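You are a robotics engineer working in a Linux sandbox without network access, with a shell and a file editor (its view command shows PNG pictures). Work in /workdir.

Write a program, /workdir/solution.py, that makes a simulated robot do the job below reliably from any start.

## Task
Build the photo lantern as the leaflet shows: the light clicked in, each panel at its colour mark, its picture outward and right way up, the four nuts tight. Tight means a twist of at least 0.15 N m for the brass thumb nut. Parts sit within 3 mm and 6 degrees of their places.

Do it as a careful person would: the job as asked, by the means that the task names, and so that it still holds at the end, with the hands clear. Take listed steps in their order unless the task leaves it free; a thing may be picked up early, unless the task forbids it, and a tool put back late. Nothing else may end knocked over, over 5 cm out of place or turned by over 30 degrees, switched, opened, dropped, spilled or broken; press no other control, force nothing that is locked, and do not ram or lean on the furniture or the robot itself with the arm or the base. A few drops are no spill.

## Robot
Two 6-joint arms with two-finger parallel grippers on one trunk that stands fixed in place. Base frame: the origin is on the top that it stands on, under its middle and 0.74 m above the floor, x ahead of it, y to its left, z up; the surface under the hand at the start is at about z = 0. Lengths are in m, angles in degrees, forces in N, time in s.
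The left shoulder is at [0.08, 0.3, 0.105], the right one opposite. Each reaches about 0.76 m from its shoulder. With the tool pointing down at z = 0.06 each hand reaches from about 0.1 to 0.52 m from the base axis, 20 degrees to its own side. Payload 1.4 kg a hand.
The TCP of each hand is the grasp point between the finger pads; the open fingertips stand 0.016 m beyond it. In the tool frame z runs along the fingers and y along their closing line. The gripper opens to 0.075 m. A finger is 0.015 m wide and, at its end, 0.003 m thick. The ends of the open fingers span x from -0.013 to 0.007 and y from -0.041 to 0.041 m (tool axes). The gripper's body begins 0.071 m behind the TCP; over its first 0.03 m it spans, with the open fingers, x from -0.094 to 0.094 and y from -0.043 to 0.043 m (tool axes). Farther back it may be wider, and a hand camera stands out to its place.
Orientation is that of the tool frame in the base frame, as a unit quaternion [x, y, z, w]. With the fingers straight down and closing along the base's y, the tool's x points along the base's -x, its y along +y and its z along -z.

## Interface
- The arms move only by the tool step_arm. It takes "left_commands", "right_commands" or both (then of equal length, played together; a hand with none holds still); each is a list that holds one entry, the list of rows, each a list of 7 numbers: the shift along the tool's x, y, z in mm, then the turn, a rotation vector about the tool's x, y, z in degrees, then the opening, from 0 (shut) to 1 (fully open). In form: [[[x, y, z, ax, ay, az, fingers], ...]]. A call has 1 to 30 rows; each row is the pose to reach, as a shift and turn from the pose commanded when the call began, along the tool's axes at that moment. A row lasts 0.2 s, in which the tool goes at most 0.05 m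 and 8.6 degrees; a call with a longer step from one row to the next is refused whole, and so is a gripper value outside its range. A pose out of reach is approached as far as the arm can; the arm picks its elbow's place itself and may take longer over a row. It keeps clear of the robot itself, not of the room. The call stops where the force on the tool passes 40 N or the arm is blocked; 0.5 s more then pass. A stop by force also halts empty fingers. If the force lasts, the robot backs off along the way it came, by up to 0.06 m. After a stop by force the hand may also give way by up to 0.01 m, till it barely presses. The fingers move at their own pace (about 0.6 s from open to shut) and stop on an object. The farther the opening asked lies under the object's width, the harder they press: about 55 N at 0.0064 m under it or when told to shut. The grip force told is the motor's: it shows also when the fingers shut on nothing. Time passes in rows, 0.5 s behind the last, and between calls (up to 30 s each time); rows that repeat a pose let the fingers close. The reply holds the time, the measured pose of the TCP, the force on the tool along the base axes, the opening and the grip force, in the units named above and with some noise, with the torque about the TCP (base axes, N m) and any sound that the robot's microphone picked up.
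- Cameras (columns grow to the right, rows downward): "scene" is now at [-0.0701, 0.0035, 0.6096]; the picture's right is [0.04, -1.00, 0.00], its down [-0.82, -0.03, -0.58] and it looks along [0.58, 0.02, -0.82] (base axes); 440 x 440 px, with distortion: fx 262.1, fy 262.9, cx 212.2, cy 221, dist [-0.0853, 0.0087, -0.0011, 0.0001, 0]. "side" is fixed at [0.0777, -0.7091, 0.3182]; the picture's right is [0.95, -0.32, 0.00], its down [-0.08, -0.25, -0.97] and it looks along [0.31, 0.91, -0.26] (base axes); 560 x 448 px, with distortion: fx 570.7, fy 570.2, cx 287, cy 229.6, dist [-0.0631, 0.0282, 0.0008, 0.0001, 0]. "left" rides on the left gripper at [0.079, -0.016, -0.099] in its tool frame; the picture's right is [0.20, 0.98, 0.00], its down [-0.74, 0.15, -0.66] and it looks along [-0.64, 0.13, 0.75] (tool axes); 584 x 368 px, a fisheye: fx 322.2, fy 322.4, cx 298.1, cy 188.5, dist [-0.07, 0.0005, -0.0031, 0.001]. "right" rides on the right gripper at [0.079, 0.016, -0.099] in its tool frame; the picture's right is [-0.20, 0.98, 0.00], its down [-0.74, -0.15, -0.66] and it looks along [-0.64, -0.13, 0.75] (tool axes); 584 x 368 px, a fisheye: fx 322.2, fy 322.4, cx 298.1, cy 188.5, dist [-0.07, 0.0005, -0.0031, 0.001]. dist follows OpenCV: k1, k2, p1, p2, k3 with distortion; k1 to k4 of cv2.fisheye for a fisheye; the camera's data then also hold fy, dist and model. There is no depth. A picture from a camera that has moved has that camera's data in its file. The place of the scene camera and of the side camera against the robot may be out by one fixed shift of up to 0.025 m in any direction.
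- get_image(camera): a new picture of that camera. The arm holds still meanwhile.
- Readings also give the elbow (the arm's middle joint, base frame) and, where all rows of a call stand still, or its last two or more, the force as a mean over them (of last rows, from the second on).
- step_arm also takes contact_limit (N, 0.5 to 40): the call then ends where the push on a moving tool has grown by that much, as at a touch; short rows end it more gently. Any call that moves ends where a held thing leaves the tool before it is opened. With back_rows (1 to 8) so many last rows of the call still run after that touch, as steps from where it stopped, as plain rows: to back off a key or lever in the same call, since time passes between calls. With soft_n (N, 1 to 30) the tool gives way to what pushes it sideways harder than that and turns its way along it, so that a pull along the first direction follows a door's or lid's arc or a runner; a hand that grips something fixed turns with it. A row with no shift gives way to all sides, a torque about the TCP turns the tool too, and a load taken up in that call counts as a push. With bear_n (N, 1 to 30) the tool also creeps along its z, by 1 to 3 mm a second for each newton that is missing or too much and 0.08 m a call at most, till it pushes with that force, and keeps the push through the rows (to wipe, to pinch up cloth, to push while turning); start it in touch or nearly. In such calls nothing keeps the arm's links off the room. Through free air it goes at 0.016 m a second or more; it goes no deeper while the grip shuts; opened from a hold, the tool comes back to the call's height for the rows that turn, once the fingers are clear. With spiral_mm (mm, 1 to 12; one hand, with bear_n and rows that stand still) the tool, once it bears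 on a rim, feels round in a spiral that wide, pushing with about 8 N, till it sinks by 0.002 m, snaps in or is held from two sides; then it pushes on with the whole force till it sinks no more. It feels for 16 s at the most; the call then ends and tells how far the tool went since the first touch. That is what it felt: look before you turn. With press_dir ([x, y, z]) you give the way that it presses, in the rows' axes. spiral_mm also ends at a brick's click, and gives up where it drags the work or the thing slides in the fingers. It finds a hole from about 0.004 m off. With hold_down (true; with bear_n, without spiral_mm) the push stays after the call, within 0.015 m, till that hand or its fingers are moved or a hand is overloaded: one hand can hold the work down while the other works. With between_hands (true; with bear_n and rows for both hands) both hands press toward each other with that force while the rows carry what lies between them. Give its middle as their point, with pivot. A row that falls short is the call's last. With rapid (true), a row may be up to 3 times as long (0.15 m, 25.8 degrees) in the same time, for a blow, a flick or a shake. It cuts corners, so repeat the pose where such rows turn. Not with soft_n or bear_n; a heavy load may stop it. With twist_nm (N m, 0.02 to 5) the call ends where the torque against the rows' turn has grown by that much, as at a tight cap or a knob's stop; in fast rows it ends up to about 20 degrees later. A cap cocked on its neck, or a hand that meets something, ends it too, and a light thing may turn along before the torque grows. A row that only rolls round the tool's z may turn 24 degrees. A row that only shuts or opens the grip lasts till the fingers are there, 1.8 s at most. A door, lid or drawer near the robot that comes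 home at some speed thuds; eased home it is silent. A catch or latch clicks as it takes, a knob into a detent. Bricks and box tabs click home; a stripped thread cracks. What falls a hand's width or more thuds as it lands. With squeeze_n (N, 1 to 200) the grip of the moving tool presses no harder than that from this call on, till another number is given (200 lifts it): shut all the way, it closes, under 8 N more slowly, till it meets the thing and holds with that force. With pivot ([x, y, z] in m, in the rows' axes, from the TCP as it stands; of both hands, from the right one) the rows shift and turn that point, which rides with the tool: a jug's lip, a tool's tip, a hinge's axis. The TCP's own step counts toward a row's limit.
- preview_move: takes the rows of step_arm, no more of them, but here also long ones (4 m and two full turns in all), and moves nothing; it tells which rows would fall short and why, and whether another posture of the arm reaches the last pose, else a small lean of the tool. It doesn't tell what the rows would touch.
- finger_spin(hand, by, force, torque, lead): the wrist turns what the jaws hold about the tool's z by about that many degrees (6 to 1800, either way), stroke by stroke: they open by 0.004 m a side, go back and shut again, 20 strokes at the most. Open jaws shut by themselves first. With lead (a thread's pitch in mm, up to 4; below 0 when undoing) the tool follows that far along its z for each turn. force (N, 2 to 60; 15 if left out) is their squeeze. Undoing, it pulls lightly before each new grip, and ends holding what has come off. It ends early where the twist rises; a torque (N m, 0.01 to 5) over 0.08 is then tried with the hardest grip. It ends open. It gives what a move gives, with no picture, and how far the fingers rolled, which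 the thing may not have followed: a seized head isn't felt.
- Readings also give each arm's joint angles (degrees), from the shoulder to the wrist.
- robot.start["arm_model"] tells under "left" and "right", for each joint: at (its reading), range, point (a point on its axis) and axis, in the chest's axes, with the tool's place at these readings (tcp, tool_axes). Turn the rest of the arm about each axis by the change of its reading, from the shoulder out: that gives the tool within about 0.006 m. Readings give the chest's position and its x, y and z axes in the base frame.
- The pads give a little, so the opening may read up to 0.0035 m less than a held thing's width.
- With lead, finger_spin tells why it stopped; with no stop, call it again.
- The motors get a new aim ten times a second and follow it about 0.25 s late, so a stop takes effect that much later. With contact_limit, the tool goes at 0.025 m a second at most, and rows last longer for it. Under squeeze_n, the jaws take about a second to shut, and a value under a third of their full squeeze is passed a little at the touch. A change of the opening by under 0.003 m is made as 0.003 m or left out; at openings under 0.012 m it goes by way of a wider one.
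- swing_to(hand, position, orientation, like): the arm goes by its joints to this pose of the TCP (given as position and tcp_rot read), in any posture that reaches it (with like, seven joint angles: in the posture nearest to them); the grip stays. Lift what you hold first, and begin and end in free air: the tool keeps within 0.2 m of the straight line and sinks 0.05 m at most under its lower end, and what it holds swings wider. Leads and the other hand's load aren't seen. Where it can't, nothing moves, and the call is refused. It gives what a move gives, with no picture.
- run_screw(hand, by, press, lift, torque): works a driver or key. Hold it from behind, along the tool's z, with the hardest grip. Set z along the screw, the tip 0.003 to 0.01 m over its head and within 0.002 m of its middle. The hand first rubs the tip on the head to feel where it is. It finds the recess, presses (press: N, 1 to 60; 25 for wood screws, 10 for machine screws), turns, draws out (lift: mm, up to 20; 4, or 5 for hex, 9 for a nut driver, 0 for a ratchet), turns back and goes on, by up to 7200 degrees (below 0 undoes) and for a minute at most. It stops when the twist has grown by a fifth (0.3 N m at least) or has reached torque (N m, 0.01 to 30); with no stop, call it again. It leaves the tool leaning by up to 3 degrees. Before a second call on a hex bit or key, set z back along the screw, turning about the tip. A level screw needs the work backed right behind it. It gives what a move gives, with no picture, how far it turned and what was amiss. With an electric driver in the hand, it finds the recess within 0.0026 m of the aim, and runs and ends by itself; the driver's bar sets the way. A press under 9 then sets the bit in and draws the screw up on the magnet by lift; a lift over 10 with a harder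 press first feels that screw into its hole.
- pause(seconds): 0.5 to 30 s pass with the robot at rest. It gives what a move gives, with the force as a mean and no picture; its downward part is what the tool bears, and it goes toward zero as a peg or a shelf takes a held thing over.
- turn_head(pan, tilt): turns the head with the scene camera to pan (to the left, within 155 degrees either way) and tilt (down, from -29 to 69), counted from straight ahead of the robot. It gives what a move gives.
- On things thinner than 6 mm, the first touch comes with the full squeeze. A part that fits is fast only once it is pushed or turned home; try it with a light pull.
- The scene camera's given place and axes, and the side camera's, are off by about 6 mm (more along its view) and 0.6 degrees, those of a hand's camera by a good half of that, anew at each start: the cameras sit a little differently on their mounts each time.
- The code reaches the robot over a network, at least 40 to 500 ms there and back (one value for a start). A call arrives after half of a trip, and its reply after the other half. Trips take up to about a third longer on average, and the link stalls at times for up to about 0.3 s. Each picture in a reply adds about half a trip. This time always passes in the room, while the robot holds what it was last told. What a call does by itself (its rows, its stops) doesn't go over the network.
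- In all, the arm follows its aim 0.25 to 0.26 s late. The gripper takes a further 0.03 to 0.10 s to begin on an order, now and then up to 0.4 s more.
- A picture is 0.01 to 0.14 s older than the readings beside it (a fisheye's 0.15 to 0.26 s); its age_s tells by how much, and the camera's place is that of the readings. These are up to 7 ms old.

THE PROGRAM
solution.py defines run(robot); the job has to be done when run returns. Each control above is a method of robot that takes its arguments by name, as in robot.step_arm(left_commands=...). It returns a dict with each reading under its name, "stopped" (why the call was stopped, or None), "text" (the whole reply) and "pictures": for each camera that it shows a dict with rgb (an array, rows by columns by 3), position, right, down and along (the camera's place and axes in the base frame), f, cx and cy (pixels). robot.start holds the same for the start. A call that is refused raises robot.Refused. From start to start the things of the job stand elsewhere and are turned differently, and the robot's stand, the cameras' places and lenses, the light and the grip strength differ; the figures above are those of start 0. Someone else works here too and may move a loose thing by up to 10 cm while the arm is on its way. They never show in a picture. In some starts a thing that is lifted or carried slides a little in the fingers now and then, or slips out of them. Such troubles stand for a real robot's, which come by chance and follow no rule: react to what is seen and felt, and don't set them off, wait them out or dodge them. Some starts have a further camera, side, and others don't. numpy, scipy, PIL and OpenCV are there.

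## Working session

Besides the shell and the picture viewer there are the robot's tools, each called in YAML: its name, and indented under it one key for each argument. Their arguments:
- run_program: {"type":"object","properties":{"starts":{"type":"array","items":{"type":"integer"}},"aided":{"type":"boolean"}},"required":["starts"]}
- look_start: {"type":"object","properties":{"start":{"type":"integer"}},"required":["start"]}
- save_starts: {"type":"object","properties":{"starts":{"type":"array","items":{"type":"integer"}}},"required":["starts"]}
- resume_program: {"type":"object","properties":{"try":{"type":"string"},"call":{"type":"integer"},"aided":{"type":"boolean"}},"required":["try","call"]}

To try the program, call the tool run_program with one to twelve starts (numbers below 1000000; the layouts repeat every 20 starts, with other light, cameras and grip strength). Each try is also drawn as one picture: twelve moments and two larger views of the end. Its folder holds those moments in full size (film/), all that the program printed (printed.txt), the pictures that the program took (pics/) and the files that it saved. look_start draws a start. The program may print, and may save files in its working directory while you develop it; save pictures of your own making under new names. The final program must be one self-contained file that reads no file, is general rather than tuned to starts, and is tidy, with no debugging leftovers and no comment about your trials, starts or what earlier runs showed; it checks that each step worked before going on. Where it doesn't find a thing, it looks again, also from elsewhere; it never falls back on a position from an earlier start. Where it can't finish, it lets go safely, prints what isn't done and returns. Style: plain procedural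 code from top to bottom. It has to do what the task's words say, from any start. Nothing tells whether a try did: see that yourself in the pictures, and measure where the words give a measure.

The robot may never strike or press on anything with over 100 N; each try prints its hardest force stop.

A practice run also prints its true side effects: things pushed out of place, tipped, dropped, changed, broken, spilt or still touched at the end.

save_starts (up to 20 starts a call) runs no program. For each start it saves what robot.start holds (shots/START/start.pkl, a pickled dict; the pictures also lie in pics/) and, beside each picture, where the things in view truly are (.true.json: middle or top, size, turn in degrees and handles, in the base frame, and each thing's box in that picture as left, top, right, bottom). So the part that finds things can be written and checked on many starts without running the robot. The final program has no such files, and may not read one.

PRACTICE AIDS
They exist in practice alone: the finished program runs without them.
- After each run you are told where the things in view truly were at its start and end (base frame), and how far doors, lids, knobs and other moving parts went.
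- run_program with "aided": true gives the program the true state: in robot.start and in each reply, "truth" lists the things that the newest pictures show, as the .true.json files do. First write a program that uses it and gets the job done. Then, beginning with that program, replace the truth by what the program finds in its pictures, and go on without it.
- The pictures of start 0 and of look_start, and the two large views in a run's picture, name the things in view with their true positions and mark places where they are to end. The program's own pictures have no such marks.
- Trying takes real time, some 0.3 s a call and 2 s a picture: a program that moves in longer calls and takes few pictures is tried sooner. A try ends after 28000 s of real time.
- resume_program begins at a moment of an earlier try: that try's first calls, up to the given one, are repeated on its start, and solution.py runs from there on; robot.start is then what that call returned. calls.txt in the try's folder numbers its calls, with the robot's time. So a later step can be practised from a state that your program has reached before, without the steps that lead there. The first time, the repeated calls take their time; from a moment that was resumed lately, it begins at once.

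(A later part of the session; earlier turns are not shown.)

```bash
cd /workdir && cat src/seek.py src/nuts.py
```

```text
# ---------------------------------------------------------------- finding the loose parts

# The parts that have no known place, as the pins and the stands are for the posts and the panels.
loose = []
# For each panel, the looks of its picture as it stood in its stand.
faces = {}
CELL, MAP_HEIGHT = 2.0, 16.0
MAP = np.stack(np.meshgrid(np.arange(-260, 240, CELL), np.arange(-470, 471, CELL), indexing="ij"), -1)


def table_map(pic, T):
    """A picture with the kit at T in its camera, redrawn as a map of the table: red, green and blue."""
    image = sample(pic["rgb"], project(pic, carry(T, np.dstack([MAP, np.full(MAP.shape[:2], MAP_HEIGHT)]))))
    return cv2.split(image.astype(np.float32) + 6)


def shifted(image, x, y):
    return sample(image, np.indices(image.shape).transpose(1, 2, 0)[..., ::-1] + np.array([y, x]) / CELL)


def blob_score(image, radius, around):
    """How far round spots stand out from nearly all their surroundings."""
    outside = np.sort([shifted(cv2.GaussianBlur(image, (0, 0), 1.2), x, y) for x, y in ring(0, 0, around, 10)], 0)
    return cv2.GaussianBlur(image, (0, 0), radius / CELL / 2) - outside[-3]


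def nut_score(red, green, blue):
    brass = (green - blue) / (green + blue) * np.clip((red / green - 1) * 8, 0, 1) * np.clip(green / red * 5 - 2, 0, 1)
    return blob_score(brass, 9, 20) / 0.16, 0 * red


def light_score(red, green, blue):
    white = np.log(np.minimum(green, blue))
    return blob_score(np.maximum(white, np.median(white[90:200, 80:390])), 17, 33) / 0.3, 0 * red


def roof_score(red, green, blue):
    """How well a brown square, at its best turn, stands out along its rim."""
    brown = cv2.GaussianBlur(np.minimum((red - green) / (red + green), (green - blue) / (green + blue)), (0, 0), 1)
    scores = []
    for yaw in range(0, 90, 5):
        rim = [(R @ (54, y), R @ (66, y)) for R in (turn(yaw + k * 90)[:2, :2] for k in range(4)) for y in (-45, 0, 45)]
        total = sum(np.clip((shifted(brown, *a) - shifted(brown, *b)) / 0.05, -0.5, 1) for a, b in rim)
        scores.append(cv2.GaussianBlur(total / 7, (0, 0), 1.5))
    return np.max(scores, 0), np.argmax(scores, 0) * 5.0


# For each kind of loose part: its score, the height of what is seen of it, and its least distance to another.
LOOKS = {"roof": (roof_score, 6, 90), "light": (light_score, 19, 40), "nut": (nut_score, 13, 21)}
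# The other ways in which the round parts can rest: their slope, and the height of their middle.
RESTS = {"light": ((180, 14), (90, 22), (45, 22)), "nut": ((180, 7), (90, 11.4), (52.5, 10.9))}


def ground_at(kind, x, y, margin=0.0):
    """The height of what a kind of part would lie on: the table, the mat, the base or the roof."""
    middle = {"roof": MAT_TOP, "nut": MAT_TOP if "roof" in loose else ROOF_TOP}.get(kind, BASE_TOP)
    on_mat = (abs(x - 22.2) < 135 + margin) & (abs(y) < 320 + margin)
    return np.where(np.maximum(abs(x), abs(y)) < 60 + margin, middle, MAT_TOP * on_mat)[()]


def ways_to_lie(kind, x, y, yaw):
    """The poses in which a part seen at x, y can rest, the usual one first."""
    lies = [pose(R=turn(yaw))]
    if kind == "post":
        lies += [pose((0, 0, 10), turn(yaw) @ rot((0, 90, 0))) @ pose((0, 0, -POST_HEIGHT / 2))]
    if kind in RESTS:
        lies += [pose((0, 0, height), turn(way) @ rot((0, slope, 0))) @ pose((0, 0, -10))
                 for slope, height in RESTS[kind] for way in range(0, 360 if slope < 180 else 1, 30)]
    levels = dict.fromkeys(ground_at(kind, x, y, margin) for margin in ((20,) if kind == "roof" else (0, 8, -8)))
    return [pose((x, y, z)) @ lie for lie in lies for z in levels]


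def put_loose(name, T):
    """Notes a part as lying at about T; it is surer of its height and slope than of its place."""
    kind = kind_of(name)
    shape = KINDS[kind]["shape"]
    middle = shape["centre"] if KINDS[kind]["flat"] else (0, 0, 5 if kind == "roof" else 10)
    x, y, _ = carry(T, middle)
    uneven = ground_at(kind, x, y, shape["radius"] / 2) != ground_at(kind, x, y, -shape["radius"] / 2)
    slope = 4 if uneven or KINDS[kind]["flat"] and tilt_of(T) > 25 else 0.4
    spin = 3 if kind in ("roof", "post", "panel") else 10 if abs(T[2, 2]) < 0.8 else 0.1
    put(name, T, along_axes(T, (4, 4, slope / 2, slope, slope, spin)), None, shape, middle)


def known_in(T):
    return {name: (thing["shape"], T @ place_of(name)) for name, thing in things.items() if name not in BOUNDS}


def spots_in(pic, T, kind):
    """The places (x, y, turn, score) at which a kind of part seems to lie, the likeliest first."""
    score_of, height, apart = LOOKS[kind]
    score, yaw = score_of(*table_map(pic, T))
    known, eye = known_in(T), inv(T)[:3, 3]
    twins = [part for name, part in known.items() if kind_of(name) == kind]
    spots = []
    while score.max() > 1 and len(spots) < 8:
        cell = np.unravel_index(score.argmax(), score.shape)
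        way = (*MAP[cell], MAP_HEIGHT) - eye
        for level in (ROOF_TOP, BASE_TOP, MAT_TOP, 0):
            point = eye + way * (level + height - eye[2]) / way[2]
            if ground_at(kind, *point[:2], 3) >= level:
                break
        around = carry(T, np.c_[ring(*point[:2], height / 2, 8), np.full(8, point[2])])
        shown = in_picture(pic, project(pic, around))
        shown &= ~hidden(around, all_but(known), margin=1) & ~hidden(around * 2, twins, margin=3)
        if shown.sum() > 3 and room_at(point[None], "room") > 0 and room_at(point[None], "robot") > -20:
            spots.append(np.r_[point[:2], yaw[cell], score[cell]])
        score[np.linalg.norm(MAP - MAP[cell], axis=2) < apart] = 0
    log("   spots", kind, np.array(spots[:5])[:, [0, 1, 3]].round(1).tolist() if spots else "")  #DBG
    return spots


def overview():
    """Swings both arms aside and takes a picture with the head's camera; gives it with the kit's pose in it."""
    for hand in HANDS:
        rest(hand, 40)
    pic = dict(link["robot"].get_image(camera="scene")["pictures"]["scene"])
    return pic, align_scene(pic)


def survey(name):
    """Notes where the head's camera shows the loose parts.

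    Gives the picture, the kit's pose in it, and the likely spots for the named part."""
    pic, T = overview()
    names = [part for part in dict.fromkeys([name, *loose]) if kind_of(part) in LOOKS]
    for part in names:
        things.pop(part, None)
    spots = {}
    for kind in LOOKS:
        sought = [part for part in names if kind_of(part) == kind]
        spots[kind] = spots_in(pic, T, kind) if sought else []
        for part, spot in zip(sought, spots[kind]):
            put_loose(part, ways_to_lie(kind, *spot[:3])[0])
    return pic, T, spots.get(kind_of(name))


def inspect(name, poses, least=0.55):
    """Looks closely whether a part lies in one of these poses, and notes the best; no other part may be taken for it."""
    put_loose(name, poses[0])
    shape = things[name]["shape"]
    target = carry(poses[0], shape["centre"])
    for hand in nearest_hands(target):
        rest(other(hand))
        if not go_and_watch(hand, target, [name], (), np.array([135, 165, 205, 255, 315]) + shape["radius"]):
            continue
        pic = look(hand)
        sight([pic], "board")
        blockers = all_but(blockers_for(hand), name)
        shares = []
        DBG["mute"] = True  #DBG
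        for T in poses:
            put_loose(name, T)
            shares.append(match([(pic, blockers)], name)[0])
        DBG["mute"] = False  #DBG
        log("   inspect", name, int(np.argmax(shares)), np.sort(shares)[::-1][:4])  #DBG
        put_loose(name, poses[int(np.argmax(shares))])
        if max(shares) > least and sight([pic], name, doubt_of(name, (2, 2, 3, 8, 8, 1))):
            middle = carry(place_of(name), [shape["centre"]])
            return all(room_at(middle, part) > 0 for part in things if part not in (name, *loose, *BOUNDS))
        put_loose(name, poses[0])
    return False


def view_from(hand, target, aside=0.0):
    """A picture of the table round target from a hand's camera, with the kit's pose in it; None if out of reach."""
    rest(other(hand))
    for lean, away in ((12, 270), (25, 290), (40, 310), (55, 330)):
        try:
            travel(hand, view_pose(hand, target, facing(bearing(hand, target) + aside, lean), away), OPEN)
        except Failed:
            continue
        pic = look(hand)
        sight([pic], "board")
        return pic, inv(tool(hand) @ mount_of(hand))


def find_loose(name):
    """Finds the light, the roof or a nut with the head's camera, or else with the hands' from all round."""
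    kind, looked_at = kind_of(name), []
    for target in (None, None, None, (-60, -170), (-60, 170), (70, -130), (70, 130), (-30, -330), (-30, 330),
                   (-140, 0), (0, 0), None):
        if target is None:
            spots = survey(name)[2]
        else:
            things.pop(name, None)
            view = view_from(nearest_hands(target)[0], np.array([*target, MAT_TOP]))
            spots = spots_in(*view, kind) if view else []
        spots = [spot for spot in spots if all(np.hypot(*(spot - each)[:2]) > 10 for each in looked_at)]
        for spot in spots[:2 if target else 1]:
            looked_at.append(spot)
            for part in loose:
                if kind_of(part) == kind and part in things and np.hypot(*(place_of(part)[:2, 3] - spot[:2])) < 12:
                    del things[part]
            if inspect(name, ways_to_lie(kind, *spot[:3])):
                return True
    return False


def face_in(pic, T, blockers):
    """The pixels of a grid on the picture of a panel at T in the camera, and which of them are in view."""
    points = carry(T, [(1.5, y, z) for z in np.arange(6, 83, 2) for y in np.arange(-32, 33, 2)])
    uv = project(pic, points)
    return uv[None], in_picture(pic, uv) & ~hidden(points, blockers, margin=2, skip=3) & (inv(T)[0, 3] > 0.3 * np.linalg.norm(T[:3, 3]))


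def pattern_of(pic, uv):
    """The detail of a panel's picture, without the shading across it."""
    light = np.log(sample(colours(pic), uv)[0, :, 0] + 0.01).reshape(39, 33)
    return (cv2.GaussianBlur(light, (0, 0), 0.8) - cv2.GaussianBlur(light, (0, 0), 5)).ravel()


def read_panels():
    """Looks at the panels in their stands, tells them apart by colour, and keeps how each picture looks upright."""
    counts = np.zeros((len(PANELS), len(SIDES)))
    for n, target in enumerate([(60, -152, 60), (60, -260, 60), None, (60, -206, 90)]):
        view = overview() if target is None else view_from("right", np.array(target))
        if view:
            pic, T = view
            masks = colour_masks(pic)
            for k, name in enumerate(PANELS):
                if target and sight([pic], name):
                    T = inv(tool("right") @ mount_of("right"))
                parts = blockers_for("right") if target else known_in(T)
                uv, shown = face_in(pic, parts[name][1], all_but(parts, name))
                counts[k] += [sample(masks[colour], uv)[0, shown].sum() for colour in SIDES]
                faces.setdefault(name, []).append((pattern_of(pic, uv), shown))
        shares = counts / (counts.sum(1, keepdims=True) + 50)
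        log("panel colours", shares.ravel(), [f[-1][1].mean().round(2) for f in faces.values()])  #DBG
        colours_found = linear_sum_assignment(-shares)[1]
        if n and np.sort(shares[range(len(PANELS)), colours_found])[1] > 0.55:
            return {list(SIDES)[k]: name for k, name in zip(colours_found, PANELS)}
    raise Failed("the panels' colours couldn't be told apart")


# ---------------------------------------------------------------- the nuts

KNURL = np.array([0, 0, 14.0])
PITCH = 0.8
# The twist (N m) that a nut is given, well over the 0.15 that it needs.
TIGHT = 0.32
LANTERN = ("board", "base", "roof", *POSTS, *PANELS)


def at_rod(rod, height, yaw, lean):
    """The tool's pose with its pads on the knurl of a nut whose foot is at this height on a rod."""
    return on_base(pose((*rod, height))) @ grip(KNURL, yaw, lean)


def widest_sweep(hand, name, rod):
    """The stances (bearing, lean) of the longest clockwise stroke that a hand can make round a rod."""
    around = {key: part for key, part in fixtures().items() if key != name}
    best = []
    for lean in (24, 30, 18, 36, 42):
        sweep = []
        for yaw in bearing(hand, rod) + np.arange(75, -76, -10):
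            free = ease_at(hand, [at_rod(rod, ROOF_TOP + 2, yaw, lean)], NUT_WIDTH + 10, around, LANTERN, 0.9) > 0.9
            sweep = sweep + [(yaw, lean)] if free else []
            best = max(best, sweep, key=len)
        if len(best) > 13:
            break
    return np.array(best)


def arc(hand, rod, height, first, last, step, near):
    path = []
    for yaw, lean in np.linspace(first, last, int(np.linalg.norm(last - first) / step) + 2)[1:]:
        near = need(hand, at_rod(rod, height, yaw, lean), near)
        path.append(near)
    return path


def stance(hand):
    """The bearing and the lean of a hand's fingers."""
    T = tool_at(hand, arms[hand]["goal"])
    ahead = np.cross(T[:3, 1], (0, 0, 1))
    return np.array([heading(ahead), np.degrees(np.arctan2(T[:3, 2] @ ahead, -T[2, 2]))])


def stroke(hand, rod, height, first, last):
    """Opens the fingers, swings them back round the rod to first, grips and turns to last."""
    here = [arms[hand]["goal"]] * 2
    now = first + wrap(stance(hand) - first)
    back = arc(hand, rod, height, now, first, 17, here[0])
    forth = arc(hand, rod, height, first, last, 14, back[-1])
    jaws = [NUT_WIDTH + 10] * (len(here + back) + 1) + [NUT_WIDTH - 4.5] * (len(forth) + 2)
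    play(hand, lead_along(hand, here + back + back[-1:] * 3 + forth), jaws, rapid=True)


def firm_stroke(hand, rod, first, last, twist):
    """Turns a nut in short steps with the hardest grip; True once it resists with this twist."""
    set_jaws(hand, NUT_WIDTH + 10)
    follow(hand, arc(hand, rod, ROOF_TOP, first + wrap(stance(hand) - first), first, 7, arms[hand]["goal"]))
    set_jaws(hand, 0)
    for q in arc(hand, rod, ROOF_TOP, first, last, 5, arms[hand]["goal"]):
        follow(hand, [q])
        log_stroke(hand, "f")  #DBG
        if arms[hand]["torque"][2] > twist:
            return True
    return False


def set_nut(name, goal):
    """Sets a nut on its rod, collar down, and starts it on the thread."""
    entry, rod = ROD_TOP - ROOF_TOP, goal[:2, 3]
    take(name, lambda start: [(hand, grip(KNURL, yaw, lean), pose((*rod, ROOF_TOP), turn(bearing(hand, rod) + end - yaw)))
                              for lean in (24, 30, 18, 36, 42, 12) for hand in nearest_hands(start[:3, 3])
                              for end in (25, 0, 55) for yaw in bearing(hand, start[:3, 3]) + ASIDE - rvec(start)[2]],
         entry + CARRY, (*LANTERN, "room"))
    hand, goal = holder(name), things[name]["goal"]
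    turned = [reach(hand, holding(name, on_base(goal) @ pose(R=turn(-angle))))[0] for angle in (30, 60)]
    bring(name, on_base(goal), entry, ["base", "roof"], turned)
    enter(name, lambda: on_base(goal, entry), [(0, 0, 0)], (0.6, 0.6), 7, 2)
    height = place_of(name)[2, 3]
    path = [arms[hand]["goal"]]
    for angle in range(6, 61, 6):
        q, margin = reach(hand, holding(name, on_base(pose((*rod, height - 3), turn(-angle) @ goal[:3, :3]))), path[-1])
        if margin < 2:
            break
        path.append(q)
    follow(hand, path)
    let_go(name, np.ones(6), 26)


def nut_height(name, hand):
    """How far a nut on its rod stands over the roof, seen by the other hand's camera."""
    loosen(name, (0.2, 0.2, 0.7, 0.2, 0.2, 0.1))
    if not observe([other(hand)], name, "roof"):
        log("   nut not seen")  #DBG
    log("   height", (inv(place_of("roof")) @ place_of(name))[2, 3] - ROOF_PLATE)  #DBG
    return (inv(place_of("roof")) @ place_of(name))[2, 3] - ROOF_PLATE


def tighten(name, rod):
    """Runs a nut down its rod, stroke by stroke, with the hand that turns it best."""
    near = min(HANDS, key=lambda hand: np.linalg.norm(tool(hand)[:2, 3] - rod))
    sweeps = {hand: widest_sweep(hand, name, rod) for hand in HANDS}
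    hand = max(HANDS, key=lambda hand: len(sweeps[hand]) + 4.5 * (hand == near))
    if len(sweeps[hand]) < 5:
        raise Failed("there is no room to turn the %s" % name)
    first, last = sweeps[hand][[0, -1]]
    if hand != near:
        rest(near)
    height = place_of(name)[2, 3]
    travel(hand, at_rod(rod, height + 24, *(first + last) / 2), NUT_WIDTH + 22)
    later = [reach(hand, at_rod(rod, ROOF_TOP, *between))[0] for between in np.linspace(first, last, 5)]
    go_and_watch(other(hand), np.array([*rod, height + 8]), [name, "roof"], later)
    observe(HANDS, name, "roof")
    for above in (10, 0):
        glide(hand, at_rod(rod, height + above, *(first + last) / 2), 6, NUT_WIDTH + 12)
        learn_sag(hand, 0.8)
    log("sweep", hand, first, last, nut_truth())  #DBG
    drop = PITCH * (first - last)[0] / 360
    twists = []
    for _ in range(6):
        for _ in range(int(max(nut_height(name, hand), 0) / drop + 1.3)):
            stroke(hand, rod, max(place_of(name)[2, 3] - 1.5, ROOF_TOP), first, last)
            twists.append(arms[hand]["torque"][2])
            things[name]["pose"] = lifted(things[name]["pose"], -min(drop, place_of(name)[2, 3] - ROOF_TOP))
        log("   twists", np.array(twists), nut_truth())  #DBG
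        if nut_height(name, hand) < 0.7 and firm_stroke(hand, rod, first, last, np.median(twists[:8]) + TIGHT):
            break
    else:
        raise Failed("the %s didn't get tight" % name)
    ease(hand)
    set_jaws(hand, NUT_WIDTH + 12)
    draw_off(hand, 24)
    if not sits(name, pose((*rod, ROOF_TOP)), 1.8):
        raise Failed("the %s isn't down on the roof" % name)
    after_tight(name)  #DBG
```

```bash
cd /workdir && cat src/job.py src/dbg.py src/steps.py && sed -n 1,201p src/shapes.py
```

```text
# ---------------------------------------------------------------- the job

def regroup(name):
    """After a failure: a part that has left the fingers may be at either end of its way, or else anywhere."""
    if not holder(name):
        return
    try:
        check_hold(name)
        loosen(name, doubt_of(name, SLIDE / 3))
    except Failed:
        log("LOST", name)  #DBG
        spot, thing = place_of(name)[:2, 3], things[name]
        ends = [T for T in (thing["start"], thing.get("goal", thing["start"])) if np.hypot(*(spot - T[:2, 3])) < 15]
        if ends:
            put_loose(name, pose((*spot, ends[0][2, 3]), ends[0]))
        else:
            del things[name]


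def place(name, goal, fit, again):
    """Fits a part at its goal, unless it is there already, and checks it."""
    def done():
        seen = sits(name, goal, 3.5 if name in NUTS else 2.0)
        return link["snapped"] if name == "light" else seen

    if not done():
        if not again and name not in loose:
            link["before"] = (survey(name)[0], place_of(name))
        elif not holder(name):
            locate(name, again)
        fit(name, goal)
        if not done():
            raise Failed("the %s doesn't sit in its place" % name)
    if name in loose:
        loose.remove(name)


def insist(name, goal, fit):
    """Does a step, and tries again after a failure."""
    tried.clear()
    for attempt in range(6):
        try:
            place(name, goal, fit, attempt > 0)
            return tighten(name, goal[:2, 3]) if name in NUTS else None
        except Failed as trouble:
            log("FAILED", trouble)  #DBG
            regroup(name)
            if attempt == 5:
                raise


def leaflet(panels):
    """The steps in their order: the words for each, its part, the part's goal on the base, and how it is done."""
    steps = [("the light", "light", pose((0, 0, LIGHT_SEAT)), fit_light)]
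    for n, (k, rod) in enumerate(((1, 3), (2, 0), (0, 2), (3, 1))):
        steps.append(("post %d" % (n + 1), POSTS[k], pose((*RODS[rod], FLOOR)), fit_post))
    for colour in ("blue", "green", "yellow", "red"):
        goal = pose(R=turn(SIDES[colour])) @ pose((45, 0, BASE_TOP))
        steps.append(("the %s panel" % colour, panels.get(colour), goal, fit_panel))
    steps.append(("the roof", "roof", pose((0, 0, POST_TOP)), fit_roof))
    for n, rod in enumerate(RODS[[0, 3, 1, 2]]):
        steps.append(("nut %d" % (n + 1), NUTS[n], pose((*rod, ROOF_TOP + 3)), set_nut))
    return steps


def stand_down():
    """Sets down what is still held, opens the fingers and parks both arms, as far as that can be done."""
    for hand in HANDS:
        for name in load_of(hand):
            for spot in free_spots(name, hand):
                with suppress(Failed):
                    touch_down(name, resting(name, place_of(name)[:3, :3], spot))
                    break
            with suppress(Failed):
                let_go(name, np.full(6, 5.0), 60, 14)
    for hand in HANDS:
        with suppress(Failed):
            set_jaws(hand, max(arms[hand]["jaws"], arms[hand]["gap"] + 10))
            rest(hand)


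def run(robot):
    steps = leaflet({})
    try:
        find_kit(robot)
        checkpoint("kit")  #DBG
        loose.extend(["light", "roof", *NUTS])
        steps = leaflet(read_panels())
        steps = dev_steps(steps)  #DBG
        while steps:
            insist(*steps[0][1:])
            checkpoint(steps[0][1].replace(" ", ""))  #DBG
            steps.pop(0)
        print("The lantern is built.")
    except Failed as trouble:
        print("Stopped: %s. Not done: %s." % (trouble, ", ".join(step[0] for step in steps)))
        log("GAVE UP", trouble)  #DBG
    if "base" in things:
        stand_down()


import pickle, os, time
np.set_printoptions(suppress=True, linewidth=220, precision=2)
DBG = {"n": 0, "last": None, "truth": None, "time": 0}
def log(*a):
    with open(DBG.get("logfile", "log.txt"), "a") as f: print(f"[{DBG['n']+DBG.get('first',0)}]", *a, file=f)
def log_reply(hand, reply):
    extra = [l for l in reply["text"].split("\n") if l and not l.startswith(("time", "left_", "right_", "chest", "head", "left joints", "right joints"))]
    if extra: log("   TEXT", extra)
def log_pic(pic):
    pic["n"] = DBG["n"] + DBG.get("first", 0)
def log_sight(name, views, z, L, share, count, good):
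    if not DBG.get("mute"): log("   sight", "".join(v[0]["hand"][0] for v in views), name, "ok" if good else "BAD", f"{share:.2f} {count} z2={z@z:.1f}", (L @ z)[:6].round(1))
    for view in views:
        if "hook" in DBG: DBG["hook"](view[0], name, view, z, good)
def truth(word):
    return [o for o in DBG["truth"] or link["robot"].start.get("truth", []) if word in o["name"]]
def nut_truth():
    return [(o['centre'][2], o.get('yaw'), o.get('tilt')) for o in truth('nut') if o['centre'][2] > .09] + [(o['centre'][:2], o['yaw']) for o in truth('lantern base')]
def log_stroke(hand, n):
    A, r = arms[hand], DBG["last"]
    u = np.linalg.solve(jacobian(hand, A["q"], PAD), (0, 0, 0, 0, 0, 1.0)); lag = A["aim"] - A["sag"] - A["q"]
    log("   stroke", n, "tz", A["torque"][2], "work %.2f" % (lag * STIFFNESS @ u), "lag6 %.2f" % lag[5], "F", A["force"], r[hand + "_gripper_force"], "gap %.1f" % A["gap"], [o.get('yaw') for o in truth('nut') if o['centre'][2] > .09])
def after_tight(*a): pass
def dev_steps(steps): return steps
class Recorder:
    def __init__(s, robot):
        s.r = robot; s.start = robot.start; s.Refused = robot.Refused
        if "hook" not in DBG: pickle.dump(dict(robot.start), open("log.pkl", "wb"))
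    def __getattr__(s, k):
        def call(**kw):
            r = getattr(s.r, k)(**kw); DBG["n"] += 1
            if "time" in r: DBG["last"] = r; DBG["time"] = r["time"]
            if r.get("truth"): DBG["truth"] = r["truth"]
            if "hook" not in DBG:
                with open("log.pkl", "ab") as f: pickle.dump((k, kw, r), f)
            return r
        return call
def checkpoint(tag):
    log("CHECKPOINT", tag, "t", DBG["time"], "cpu %.0f" % time.process_time(), time.strftime("%H:%M"))
    if "hook" in DBG: return
    pickle.dump(dict(faces=faces, loose=loose, arms=arms, belief=belief, things=things, link={k: v for k, v in link.items() if k not in ("robot", "reply")}, n=DBG["n"] + DBG.get("first", 0)), open(f"cp_{tag}.pkl", "wb"))
def restore(robot, path):
    c = pickle.load(open(path, "rb")); arms.update(c["arms"]); belief.update(c["belief"]); things.update(c["things"]); link.update(c["link"]); loose[:] = c.get("loose", []); faces.update(c.get("faces", {})); link["robot"] = robot; DBG["first"] = c["n"]
main = run
def run(robot):
    rec = Recorder(robot); link["robot"] = rec
    try: main(rec); log("FINISHED", DBG["time"])
    except BaseException as e:
        import traceback; log(traceback.format_exc()); print("ENDED", repr(e)[:200])
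# ---------------------------------------------------------------- the steps of the leaflet

def on_base(T, height=0.0):
    return place_of("base") @ lifted(T, height)


def back_off(name, T):
    """Lifts the held thing clear after a miss, which may have shifted the base."""
    glide(holder(name), holding(name, lifted(T, 9)))
    loosen("base", BASE_PLAY)


def sits(name, goal, play=2.0):
    """Whether a part that was left at its goal is seen there, with both cameras or from other places."""
    if name not in things or holder(name) or np.hypot(*off_goal(name, on_base(goal))[:2]) > 6:
        return False
    middle = things[name]["shape"]["centre"]
    for hand in (None, *nearest_hands(goal[:3, 3])):
        put(name, on_base(goal), KINDS[kind_of(name)]["seat"], middle=middle)
        if hand:
            rest(other(hand))
            go_and_watch(hand, carry(on_base(goal), 1.7 * middle), [name])
        seen = observe([hand] if hand else HANDS, name, doubt=doubt_of(name, (0.1, 0.1, 8, 0.2, 0.2, 0.2)))
        off = difference(place_of(name), on_base(goal))
        log("PLACED", name, seen, off)  #DBG
        if seen and np.abs(off[:2]).max() < 2.5 and -play - 1 < off[2] < play and np.abs(off[3:5]).max() < 4:
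            return True
    return False


def fit_light(name, goal):
    def grips_for(start):
        return [(hand, grip((0, 0, 15.5), yaw, lean), pose((0, 0, BASE_TOP), turn(end - yaw)))
                for lean in (15, 22, 30, 38) for hand in nearest_hands(start[:3, 3]) for end in range(-180, 180, 15)
                for yaw in bearing(hand, start[:3, 3]) + np.array([0, -40, 40]) - rvec(start)[2]
                if abs(wrap(end - bearing(hand, (0, 0)))) < 80]

    take(name, grips_for, 115, ("board", "base"))
    hand, goal = holder(name), things[name]["goal"]
    travel(hand, holding(name, on_base(goal, 115)))
    check_hold(name)
    sight([look(hand)], name, doubt_of(name, SLIDE))
    glide(hand, holding(name, on_base(goal, CARRY)))
    go_and_watch(other(hand), (0, 0, 45), [name, "base"])
    measure_held(name)
    if sink(name, lambda: on_base(goal, RING_TOP - BASE_TOP), [(0, 0, 0)], (0.5, 0.5), 5) < 0.9:
        wiggle(name, on_base(goal, -1), 2.5, 1.5)
    let_go(name, (1, 1, 1, 1, 1, 0.1), 22, 7)
    log("light", difference(place_of("light"), on_base(goal)))  #DBG
    click_light(hand, pose(on_base(goal, 25.5)[:3, 3], tool(hand)))


def click_light(hand, top):
    """Presses the top of the light with the shut fingers until it clicks."""
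    tip = np.array([0, 0, FINGER_PROFILE[0, 0]])
    top = top @ pose(-tip)
    for _ in range(3):
        glide(hand, lifted(top, 14), jaws=6)
        learn_sag(hand)
        glide(hand, lifted(top, -3), 4)
        for force in (12, 19, 25, 30, 34):
            if link["snapped"] or np.linalg.norm(difference(tool(hand), top)[:3]) > 3 + force / 2:
                break
            try:
                press(hand, tip, force, 3)
            except Failed:
                break
            log("   press", force, difference(tool(hand), top), arms[hand]["force"])  #DBG
        ease(hand)
        if link["snapped"]:
            break
    glide(hand, lifted(top, 30), 8)
    draw_off(hand, 70, 40)
    loosen("base", BASE_PLAY)
    if not link["snapped"]:
        raise Failed("the light didn't click in")


def fit_post(name, goal):
    entry = ROD_TOP - FLOOR
    take(name, lambda start: [(hand, grip((0, 0, height), yaw, lean), goal @ pose(R=turn(end - yaw)))
                              for lean in (22, 28, 34, 40, 46) for height in (64, 54) for hand in HANDS
                              for yaw in (0, -90, 90, 180) for end in (0, -90, 90)], entry + CARRY, ("base",))
    goal = things[name]["goal"]
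    bring(name, on_base(goal), entry, ["base"])
    enter(name, lambda: on_base(goal, entry), [(0, 0, 0)], (0.7, 0.7), 8, 3.5)
    lower(name, on_base(goal))
    let_go(name, (0.6, 0.6, 2, 0.3, 0.3, 1.5), 75)


def slots_for(goal):
    """The two posts at a panel's goal, and the panel's pose with its foot level in the mouths of their slots."""
    posts, mouths = [], []
    for y in (-45, 45):
        rod = carry(on_base(goal), (0, y, 0))
        posts.append(min(POSTS, key=lambda post: np.linalg.norm(place_of(post)[:3, 3] - rod)))
        T = place_of(posts[-1])
        inward = np.round(T[:3, :3].T @ on_base(goal)[:3, 1] * -np.sign(y))
        mouths.append(carry(T, inward * 8 + (0, 0, POST_HEIGHT)))
    along = mouths[1] - mouths[0]
    return posts, pose((mouths[0] + mouths[1]) / 2, turn(np.degrees(np.arctan2(-along[0], along[1]))))


def stand_and_regrip(name, G):
    """Stands the held panel on the mat between the loosened fingers, and takes it again with the grip G."""
    hand = holder(name)
    around, grips = fixtures(), (inv(in_holder(name)), G)
    spots = [np.array([x, y * SIDE_OF[hand], MAT_TOP]) for y in (125, 165, 205, 245, 285, 95) for x in (-30, -65, 0, 60)]
    best = (0.25, None)
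    for spot in spots:
        for off in (0, 30, -30, 60, -60):
            T = pose(spot, turn(bearing(hand, spot) + off - heading(G[:3, 2])))
            edge = carry(T, [(0, y, 6) for y in range(-38, 39, 4)])
            room = min(distance(carry(inv(place), edge), shape) + 20 * (key in ("board", "room"))
                       for key, (shape, place) in around.items())
            if room > 20 and best[0] < 1:
                stops = [lifted(T, height) @ each for height in (0, 30) for each in grips]
                best = max(best, (ease_at(hand, stops, 8, around, (), best[0]), T), key=lambda pair: pair[0])
    if best[1] is None:
        raise Failed("no place was found to stand the %s" % name)
    log("stand", best[0], six(best[1]))  #DBG
    touch_down(name, best[1])
    ease(hand)
    put(name, place_of(name), (1, 1, 1, 1, 1, 1))
    set_jaws(hand, 8)
    glide(hand, place_of(name) @ G, 2)
    learn_sag(hand)
    set_jaws(hand, 0)
    if arms[hand]["gap"] < 0.8:
        raise Failed("the %s fell over" % name)
    take_hold(hand, name, carry(G, PAD))
    loosen(name, doubt_of(name, SLIDE / 3))
    draw_off(hand, 28)


def take_panel(name, goal, fall, posts):
    """Takes a panel from its stand; where no one grip suits both the stand and the slots, it is changed on the way."""
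    grips = [(hand, grip((0, 0, PANEL_HEIGHT - depth), yaw, first), grip((0, 0, PANEL_HEIGHT - depth), yaw, last))
             for first, last in [(lean, lean) for lean in (24, 30, 36, 42, 48)]
             + [(first, last) for first in (28, 20, 10) for last in (38, 44, 50, 55)]
             for depth in (16, 24) for hand in HANDS[::-1] for yaw in (90, -90)]
    options = [(hand, G, goal @ later @ inv(G)) for hand, G, later in grips]
    hand, G, end = choose_grip(name, options, fall, ("base", *posts))
    pick(hand, name, G)
    if not np.allclose(end, goal):
        stand_and_regrip(name, inv(goal) @ end @ G)


def fit_panel(name, goal):
    """One corner goes into its slot first, well short of the slot's back; pushed there, it lets the other in."""
    things[name]["goal"] = goal
    entry = POST_TOP - BASE_TOP
    posts = slots_for(goal)[0]
    if things[name].get("fallen"):
        right_panel(name, goal, entry + CARRY, ("base", *posts))
    elif not holder(name):
        take_panel(name, goal, entry + CARRY, posts)
    hand = holder(name)
    bring(name, on_base(goal), entry, posts)
    near = -np.sign(in_holder(name)[2, 1])
    corner = np.array([0, near * 38.4, 0])

    def tilted(inward, height, tilt):
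        return slots_for(goal)[1] @ pose(corner + (0, -near * inward, height), rot((-near * tilt, 0, 0))) @ pose(-corner)

    for attempt in range(5):
        depth = sink(name, lambda: tilted(1.3, 0, 4.5), [corner, -corner], [(0.3, 0.9), (0.6, 9)], 4.5, posts)
        if depth < 2.5 and attempt:
            wiggle(name, tilted(1.3, -4.5, 4.5), (2.5, 0.5, 0), 0)
            depth = -off_goal(name, tilted(1.3, 0, 4.5), corner)[2]
        if depth > 2.5:
            glide(hand, holding(name, tilted(-1.5, -5, 4.5)), 1)
            log("   pushed", difference(place_of(name), tilted(0, -5, 4.5)), arms[hand]["force"])  #DBG
            follow(hand, [need(hand, holding(name, tilted(-1.5, -5 - k * 0.5, 4.5 - k * 0.5))) for k in range(1, 10)])
            for spin in (0, 2, 3.5):
                if spin:
                    wiggle(name, tilted(-1.5, -7, 0), (0.5, 1, 0), spin, corner)
                depth = -off_goal(name, tilted(0, 0, 0), -corner)[2]
                log("   second", spin, depth, difference(place_of(name), tilted(0, 0, 0)), arms[hand]["force"])  #DBG
                if depth > 5:
                    break
            if depth > 5:
                break
        back_off(name, tilted(1.3, 0, 4.5))
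        for post in posts:
            loosen(post, (0.5, 0.5, 0, 0.3, 0.3, 1.5))
    else:
        raise Failed("the %s didn't go into its slots" % name)
    measure_held(name, posts)
    lower(name, on_base(goal))
    let_go(name, (0.6, 0.6, 2, 0.3, 0.3, 1.5), 50)
    for post in posts:
        loosen(post, (0.5, 0.5, 0, 0.3, 0.3, 1.5))


def fit_roof(name, goal):
    entry = ROD_TOP - POST_TOP
    take(name, lambda start: [(hand, grip((0, 0, 29), yaw, lean), goal @ pose(R=turn(end)))
                              for lean in (18, 26, 34) for hand in HANDS
                              for yaw in bearing(hand, start[:3, 3]) + ASIDE[:7] - rvec(start)[2]
                              for end in (0, 90, 180, 270) if abs(wrap(end + yaw - bearing(hand, (0, 0)))) < 50],
         entry + CARRY, ("base",))
    goal = things[name]["goal"]
    bring(name, on_base(goal), entry, ["base"])
    enter(name, lambda: on_base(goal, entry), np.c_[RODS, np.zeros(4)], (0.9, 0.9), 9, 5)
    lower(name, on_base(goal))
    let_go(name, (0.6, 0.6, 2, 0.3, 0.3, 1.5), 35)
    things["base"]["shape"] = base_shape(roofed=True)


# ---------------------------------------------------------------- the kit and the gripper

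# The kit's frame has its origin on the table under the middle of the base, and x toward the leaflet.
SIDES = {"green": 0, "blue": 90, "red": 180, "yellow": 270}
RODS = rect(0, 0, 45, 45)
PINS = rect(93, 185, 31, 35)
STANDS = rect(60.5, -206, 33, 54)
MAT_TOP, FLOOR, BASE_TOP, RING_TOP, ROD_TOP = 10.0, 22.0, 25.3, 29.25, 126.0
LIGHT_SEAT, POST_TOP, ROOF_TOP = 26.5, 113.0, 118.0
POSTS, PANELS, NUTS = (["%s %d" % (kind, k) for k in range(4)] for kind in ("post", "panel", "nut"))
POST_HEIGHT, PANEL_HEIGHT, NUT_HEIGHT, NUT_WIDTH, ROOF_PLATE = 91.0, 87.7, 17.0, 22.9, 5.0
# A finger from its tip back: z, x of its sloping edge, y of its pad and y of its back.
FINGER_PROFILE = np.array([(14.7, -5.5, -0.15, 2.8), (0.5, -18.7, 0, 5.3), (-12.5, -30.4, 0.75, 7.65),
                           (-29.5, -46.1, 1.85, 14.75), (-44.5, -60, 2.8, 21)])
FINGER_FRONT = 5.5


def board_shape():
    shape = new_shape()
    add_outline(shape, rect(22.2, 0, 132.7, 317.5), MAT_TOP, DARK, 15)
    add_outline(shape, rect(0, 0, 67.9, 67.9), 17.9, DARK, 7, FAR)
    add_outline(shape, rect(0, 0, 67.9, 67.9), MAT_TOP, DARK, 7, NEAR)
    add_block(shape, rect(0, 0, 67.9, 67.9), MAT_TOP, 17.9)
    add_block(shape, rect(22, 0, 135, 320), 0, MAT_TOP - 0.3)
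    for x, y in STANDS:
        add_block(shape, rect(x, y, 8, 30), MAT_TOP, 24)
    for x, y in PINS:
        add_block(shape, rect(x, y, 2, 2), MAT_TOP, 28)
    return shape


def room_shape():
    """The table, and the space that the leaflet takes behind the board."""
    shape = new_shape()
    add_block(shape, rect(0, 0, 900, 900), -30, -0.5)
    add_solid(shape, [(x, y, z) for x, z in ((174, 0), (310, 300), (480, 0)) for y in (-300, 300)])
    return shape


def robot_shape():
    """In the robot's frame: the space round its feet and its mast that it keeps its hands out of."""
    shape = new_shape()
    for y, radius, height in ((300, 80, 140), (-300, 80, 140), (0, 48, 600)):
        add_block(shape, ring(60 * abs(y) / 300, y, radius, 12), 0, height)
    return shape


def base_shape(roofed=False):
    """Under the roof little is seen of it but the ends of its rods, which then get more edges."""
    shape = new_shape()
    for colour, yaw in SIDES.items():
        add_outline(shape, rect(55.4, 0, 5.45, 23.9) @ turn(yaw)[:2, :2].T, 26.3, TINTS[colour])
    add_outline(shape, rect(0, 0, 59.55, 59.55), BASE_TOP, WARM, 7, FAR)
    add_block(shape, rect(0, 0, 59.55, 59.55), MAT_TOP, BASE_TOP - 0.5)
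    add_circle(shape, 0, 0, RING_TOP, 26.15, COOL, 24, FAR)
    add_circle(shape, 0, 0, BASE_TOP, 26.15, COOL, 24, NEAR)
    add_circle(shape, 0, 0, RING_TOP, 22.2, WARM, 24, NEAR)
    add_circle(shape, 0, 0, BASE_TOP, 22.2, WARM, 24, FAR)
    for x, y in RODS:
        add_barrel(shape, x, y, BASE_TOP, 112, 2, thin=True)
        add_barrel(shape, x, y, 112, ROD_TOP - 1, 2, thin=True)
        if roofed:
            add_circle(shape, x, y, ROD_TOP, 2, ANY, 12)
            shape["barrels"] += [(x, y, z, z + 3.5, 2, ANY, False) for z in (119, 120.5, 122)]
    return shape


def light_shape():
    """Like every part, it has its origin in the middle of its foot."""
    shape = new_shape()
    add_circle(shape, 0, 0, 15.2, 21.95, ANY, 28)
    add_circle(shape, 0, 0, 0, 21.95, ANY, 28)
    add_barrel(shape, 0, 0, 0, 15.2, 21.95)
    add_circle(shape, 0, 0, 20.1, 17.5, ANY, 16, NEAR)
    add_block(shape, ring(0, 0, 17), 15.2, 19.3)
    shape["domes"].append((19.5, 17.2, 3.0))
    return shape


def post_shape():
    """Its corners are bevelled, and each face has a dark slot."""
    shape = new_shape()
    top = np.array([0, 0, POST_HEIGHT])
    quarter = np.array([(10, 2.3, 0), (10, 9.3, 0), (9.3, 10, 0), (2.3, 10, 0), (2.3, 6.1, 0), (-2.3, 6.1, 0)])
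    corners = []
    for R in map(turn, (0, 90, 180, 270)):
        points = quarter @ R.T
        corners += [points[1, :2], points[2, :2]]
        for k in (0, 2, 4):
            inward = unit(np.cross((0, 0, 1), points[k + 1] - points[k]))
            add_line(shape, points[k] + top, points[k + 1] + top, inward, ANY, 3, margin=0.4)
            if k < 4:
                add_line(shape, points[k], points[k + 1], (0, 0, 1), ANY, 3)
        for k, face in ((1, (1, 0, 0)), (1, (0.7, 0.7, 0)), (2, (0.7, 0.7, 0)), (2, (0, 1, 0))):
            add_line(shape, points[k], points[k] + top, -R @ face, ANY, 7, FAR)
        for y in (2.3, -2.3):
            add_line(shape, R @ (10, y, 0), R @ (10, y, 0) + top, R @ (0, -np.sign(y), 0), DARK, 9)
    add_circle(shape, 0, 0, POST_HEIGHT, 2.8, DARK, 8)
    add_block(shape, corners, 0, POST_HEIGHT)
    return shape


def panel_shape():
    """Its picture faces along x."""
    shape = new_shape()
    add_box(shape, rect(0, 0, 1.45, 38.4), 0, PANEL_HEIGHT, ANY, 5)
    return shape


def roof_shape():
    shape = new_shape()
    add_box(shape, rect(0, 0, 59.7, 59.7), 0, ROOF_PLATE, ANY, 8)
    for x, y in RODS:
        add_circle(shape, x, y, ROOF_PLATE, 3.3, ANY, 10)
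    add_outline(shape, rect(0, 0, 29, 29), ROOF_PLATE, ANY, 10)
    add_solid(shape, [(*c, ROOF_PLATE) for c in rect(0, 0, 28.5, 28.5)] + [(*c, 15) for c in rect(0, 0, 5, 5)])
    for z, r, side in ((36.1, 6.9, BOTH), (33.2, 9.95, BOTH), (23.3, 9.95, NEAR)):
        add_circle(shape, 0, 0, z, r, ANY, 12, side)
    add_barrel(shape, 0, 0, 23.3, 33.2, 9.95)
    add_block(shape, ring(0, 0, 6.5, 8), 15, 36)
    return shape


def nut_shape():
    shape = new_shape()
    for z, r in ((NUT_HEIGHT, 11.45), (7.1, 11.45), (0, 6.0)):
        add_circle(shape, 0, 0, z, r, ANY, 24 if r > 10 else 14)
    for z in (0, NUT_HEIGHT):
        add_circle(shape, 0, 0, z, 2.7, DARK, 8)
    add_barrel(shape, 0, 0, 7.1, NUT_HEIGHT, 11.45)
    add_barrel(shape, 0, 0, 0, 7.1, 6.0)
    return shape


# For each kind of part: its shape; the height of its grip and its width there; whether it has flat faces there;
# how much wider the fingers open for it and from how high they come down; and the doubt of its pose (mm, degrees)
# where it lies and where it belongs.
KINDS = {
    "light": dict(shape=light_shape(), grip=15.5, width=44.0, flat=False, spare=14.0, rise=35.0,
                  doubt=(3, 3, 0.2, 0.2, 0.2, 0.1), seat=(0.5, 0.5, 1, 1.5, 1.5, 0.1)),
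    "post": dict(shape=post_shape(), grip=45.5, width=20.0, flat=True, spare=14.0, rise=45.0,
                 doubt=(1, 1, 0.2, 0.3, 0.3, 2), seat=(0.6, 0.6, 0.5, 0.4, 0.4, 2)),
    "panel": dict(shape=panel_shape(), grip=70.0, width=3.0, flat=True, spare=14.0, rise=32.0,
                  doubt=(1, 1.5, 0.2, 0.2, 1.5, 1), seat=(0.5, 0.6, 1, 0.2, 0.3, 0.5)),
    "roof": dict(shape=roof_shape(), grip=29.0, width=20.0, flat=False, spare=14.0, rise=35.0,
                 doubt=(2, 2, 1, 1, 1, 2), seat=(0.8, 0.8, 1, 0.5, 0.5, 0.8)),
    "nut": dict(shape=nut_shape(), grip=12.0, width=NUT_WIDTH, flat=False, spare=10.0, rise=30.0,
                doubt=(2, 2, 0.3, 0.3, 0.3, 1), seat=(0.5, 0.5, 1.5, 0.7, 0.7, 0.1))}


def kind_of(name):
    return name.split()[0]


def open_fingers_shape(gap):
    """The silhouettes of both fingers, as a hand's own camera sees them when they are open."""
    shape = new_shape()
    for side in (1, -1):
        inner = [(x, side * (gap / 2 + pad), z) for z, x, pad, _ in FINGER_PROFILE[:4]]
        outer = [(FINGER_FRONT, side * (gap / 2 + back), z) for z, _, _, back in FINGER_PROFILE]
        for chain_of_points, way in ((inner, side), (outer, -side)):
            for a, b in zip(chain_of_points, chain_of_points[1:]):
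                add_line(shape, a, b, (0, way, 0), ANY, 3.5)
        tip = (FINGER_FRONT, inner[0][1], inner[0][2])
        add_line(shape, tip, inner[0], (0, 0, -1), ANY, 3)
        add_line(shape, tip, outer[0], (0, 0, -1))
    return shape


def finger_shape(side):
    """In the tool's axes, with its pad at y = 0."""
    shape = new_shape()
    rows = [*FINGER_PROFILE, (-50, -94, 3, 24), (-62, -94, 3, 25)]
    for part in (rows[:3], rows[2:5], rows[4:]):
        add_solid(shape, [(x, side * y, z) for z, far, pad, back in part
                          for x in (FINGER_FRONT, far) for y in (pad, back)])
    return shape


def wrist_shape():
    shape = new_shape()
    add_block(shape, rect(-44, 0, 50, 43), -87, -61)
    add_block(shape, ring(-44, 0, 32, 8), -200, -87)
    return shape


def camera_shape(y):
    shape = new_shape()
    add_solid(shape, [(x, y * k + dy, z) for x, k in ((-15, 0), (75, 1)) for dy in (-8, 8) for z in (-121, -108)])
    add_solid(shape, [(x, y + dy, z) for x, z in ((63, -113), (85, -93), (106, -113), (85, -134)) for dy in (-18, 18)])
    return shape


def joint_shape():
    """A ball that holds a joint's motor or a length of the forearm."""
    shape = new_shape()
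    add_solid(shape, [(*c, z) for z, r in ((-48, 20), (-20, 50), (20, 50), (48, 20)) for c in ring(0, 0, r, 8)])
    shape["points"] = shape["points"][::6]
    return shape
```

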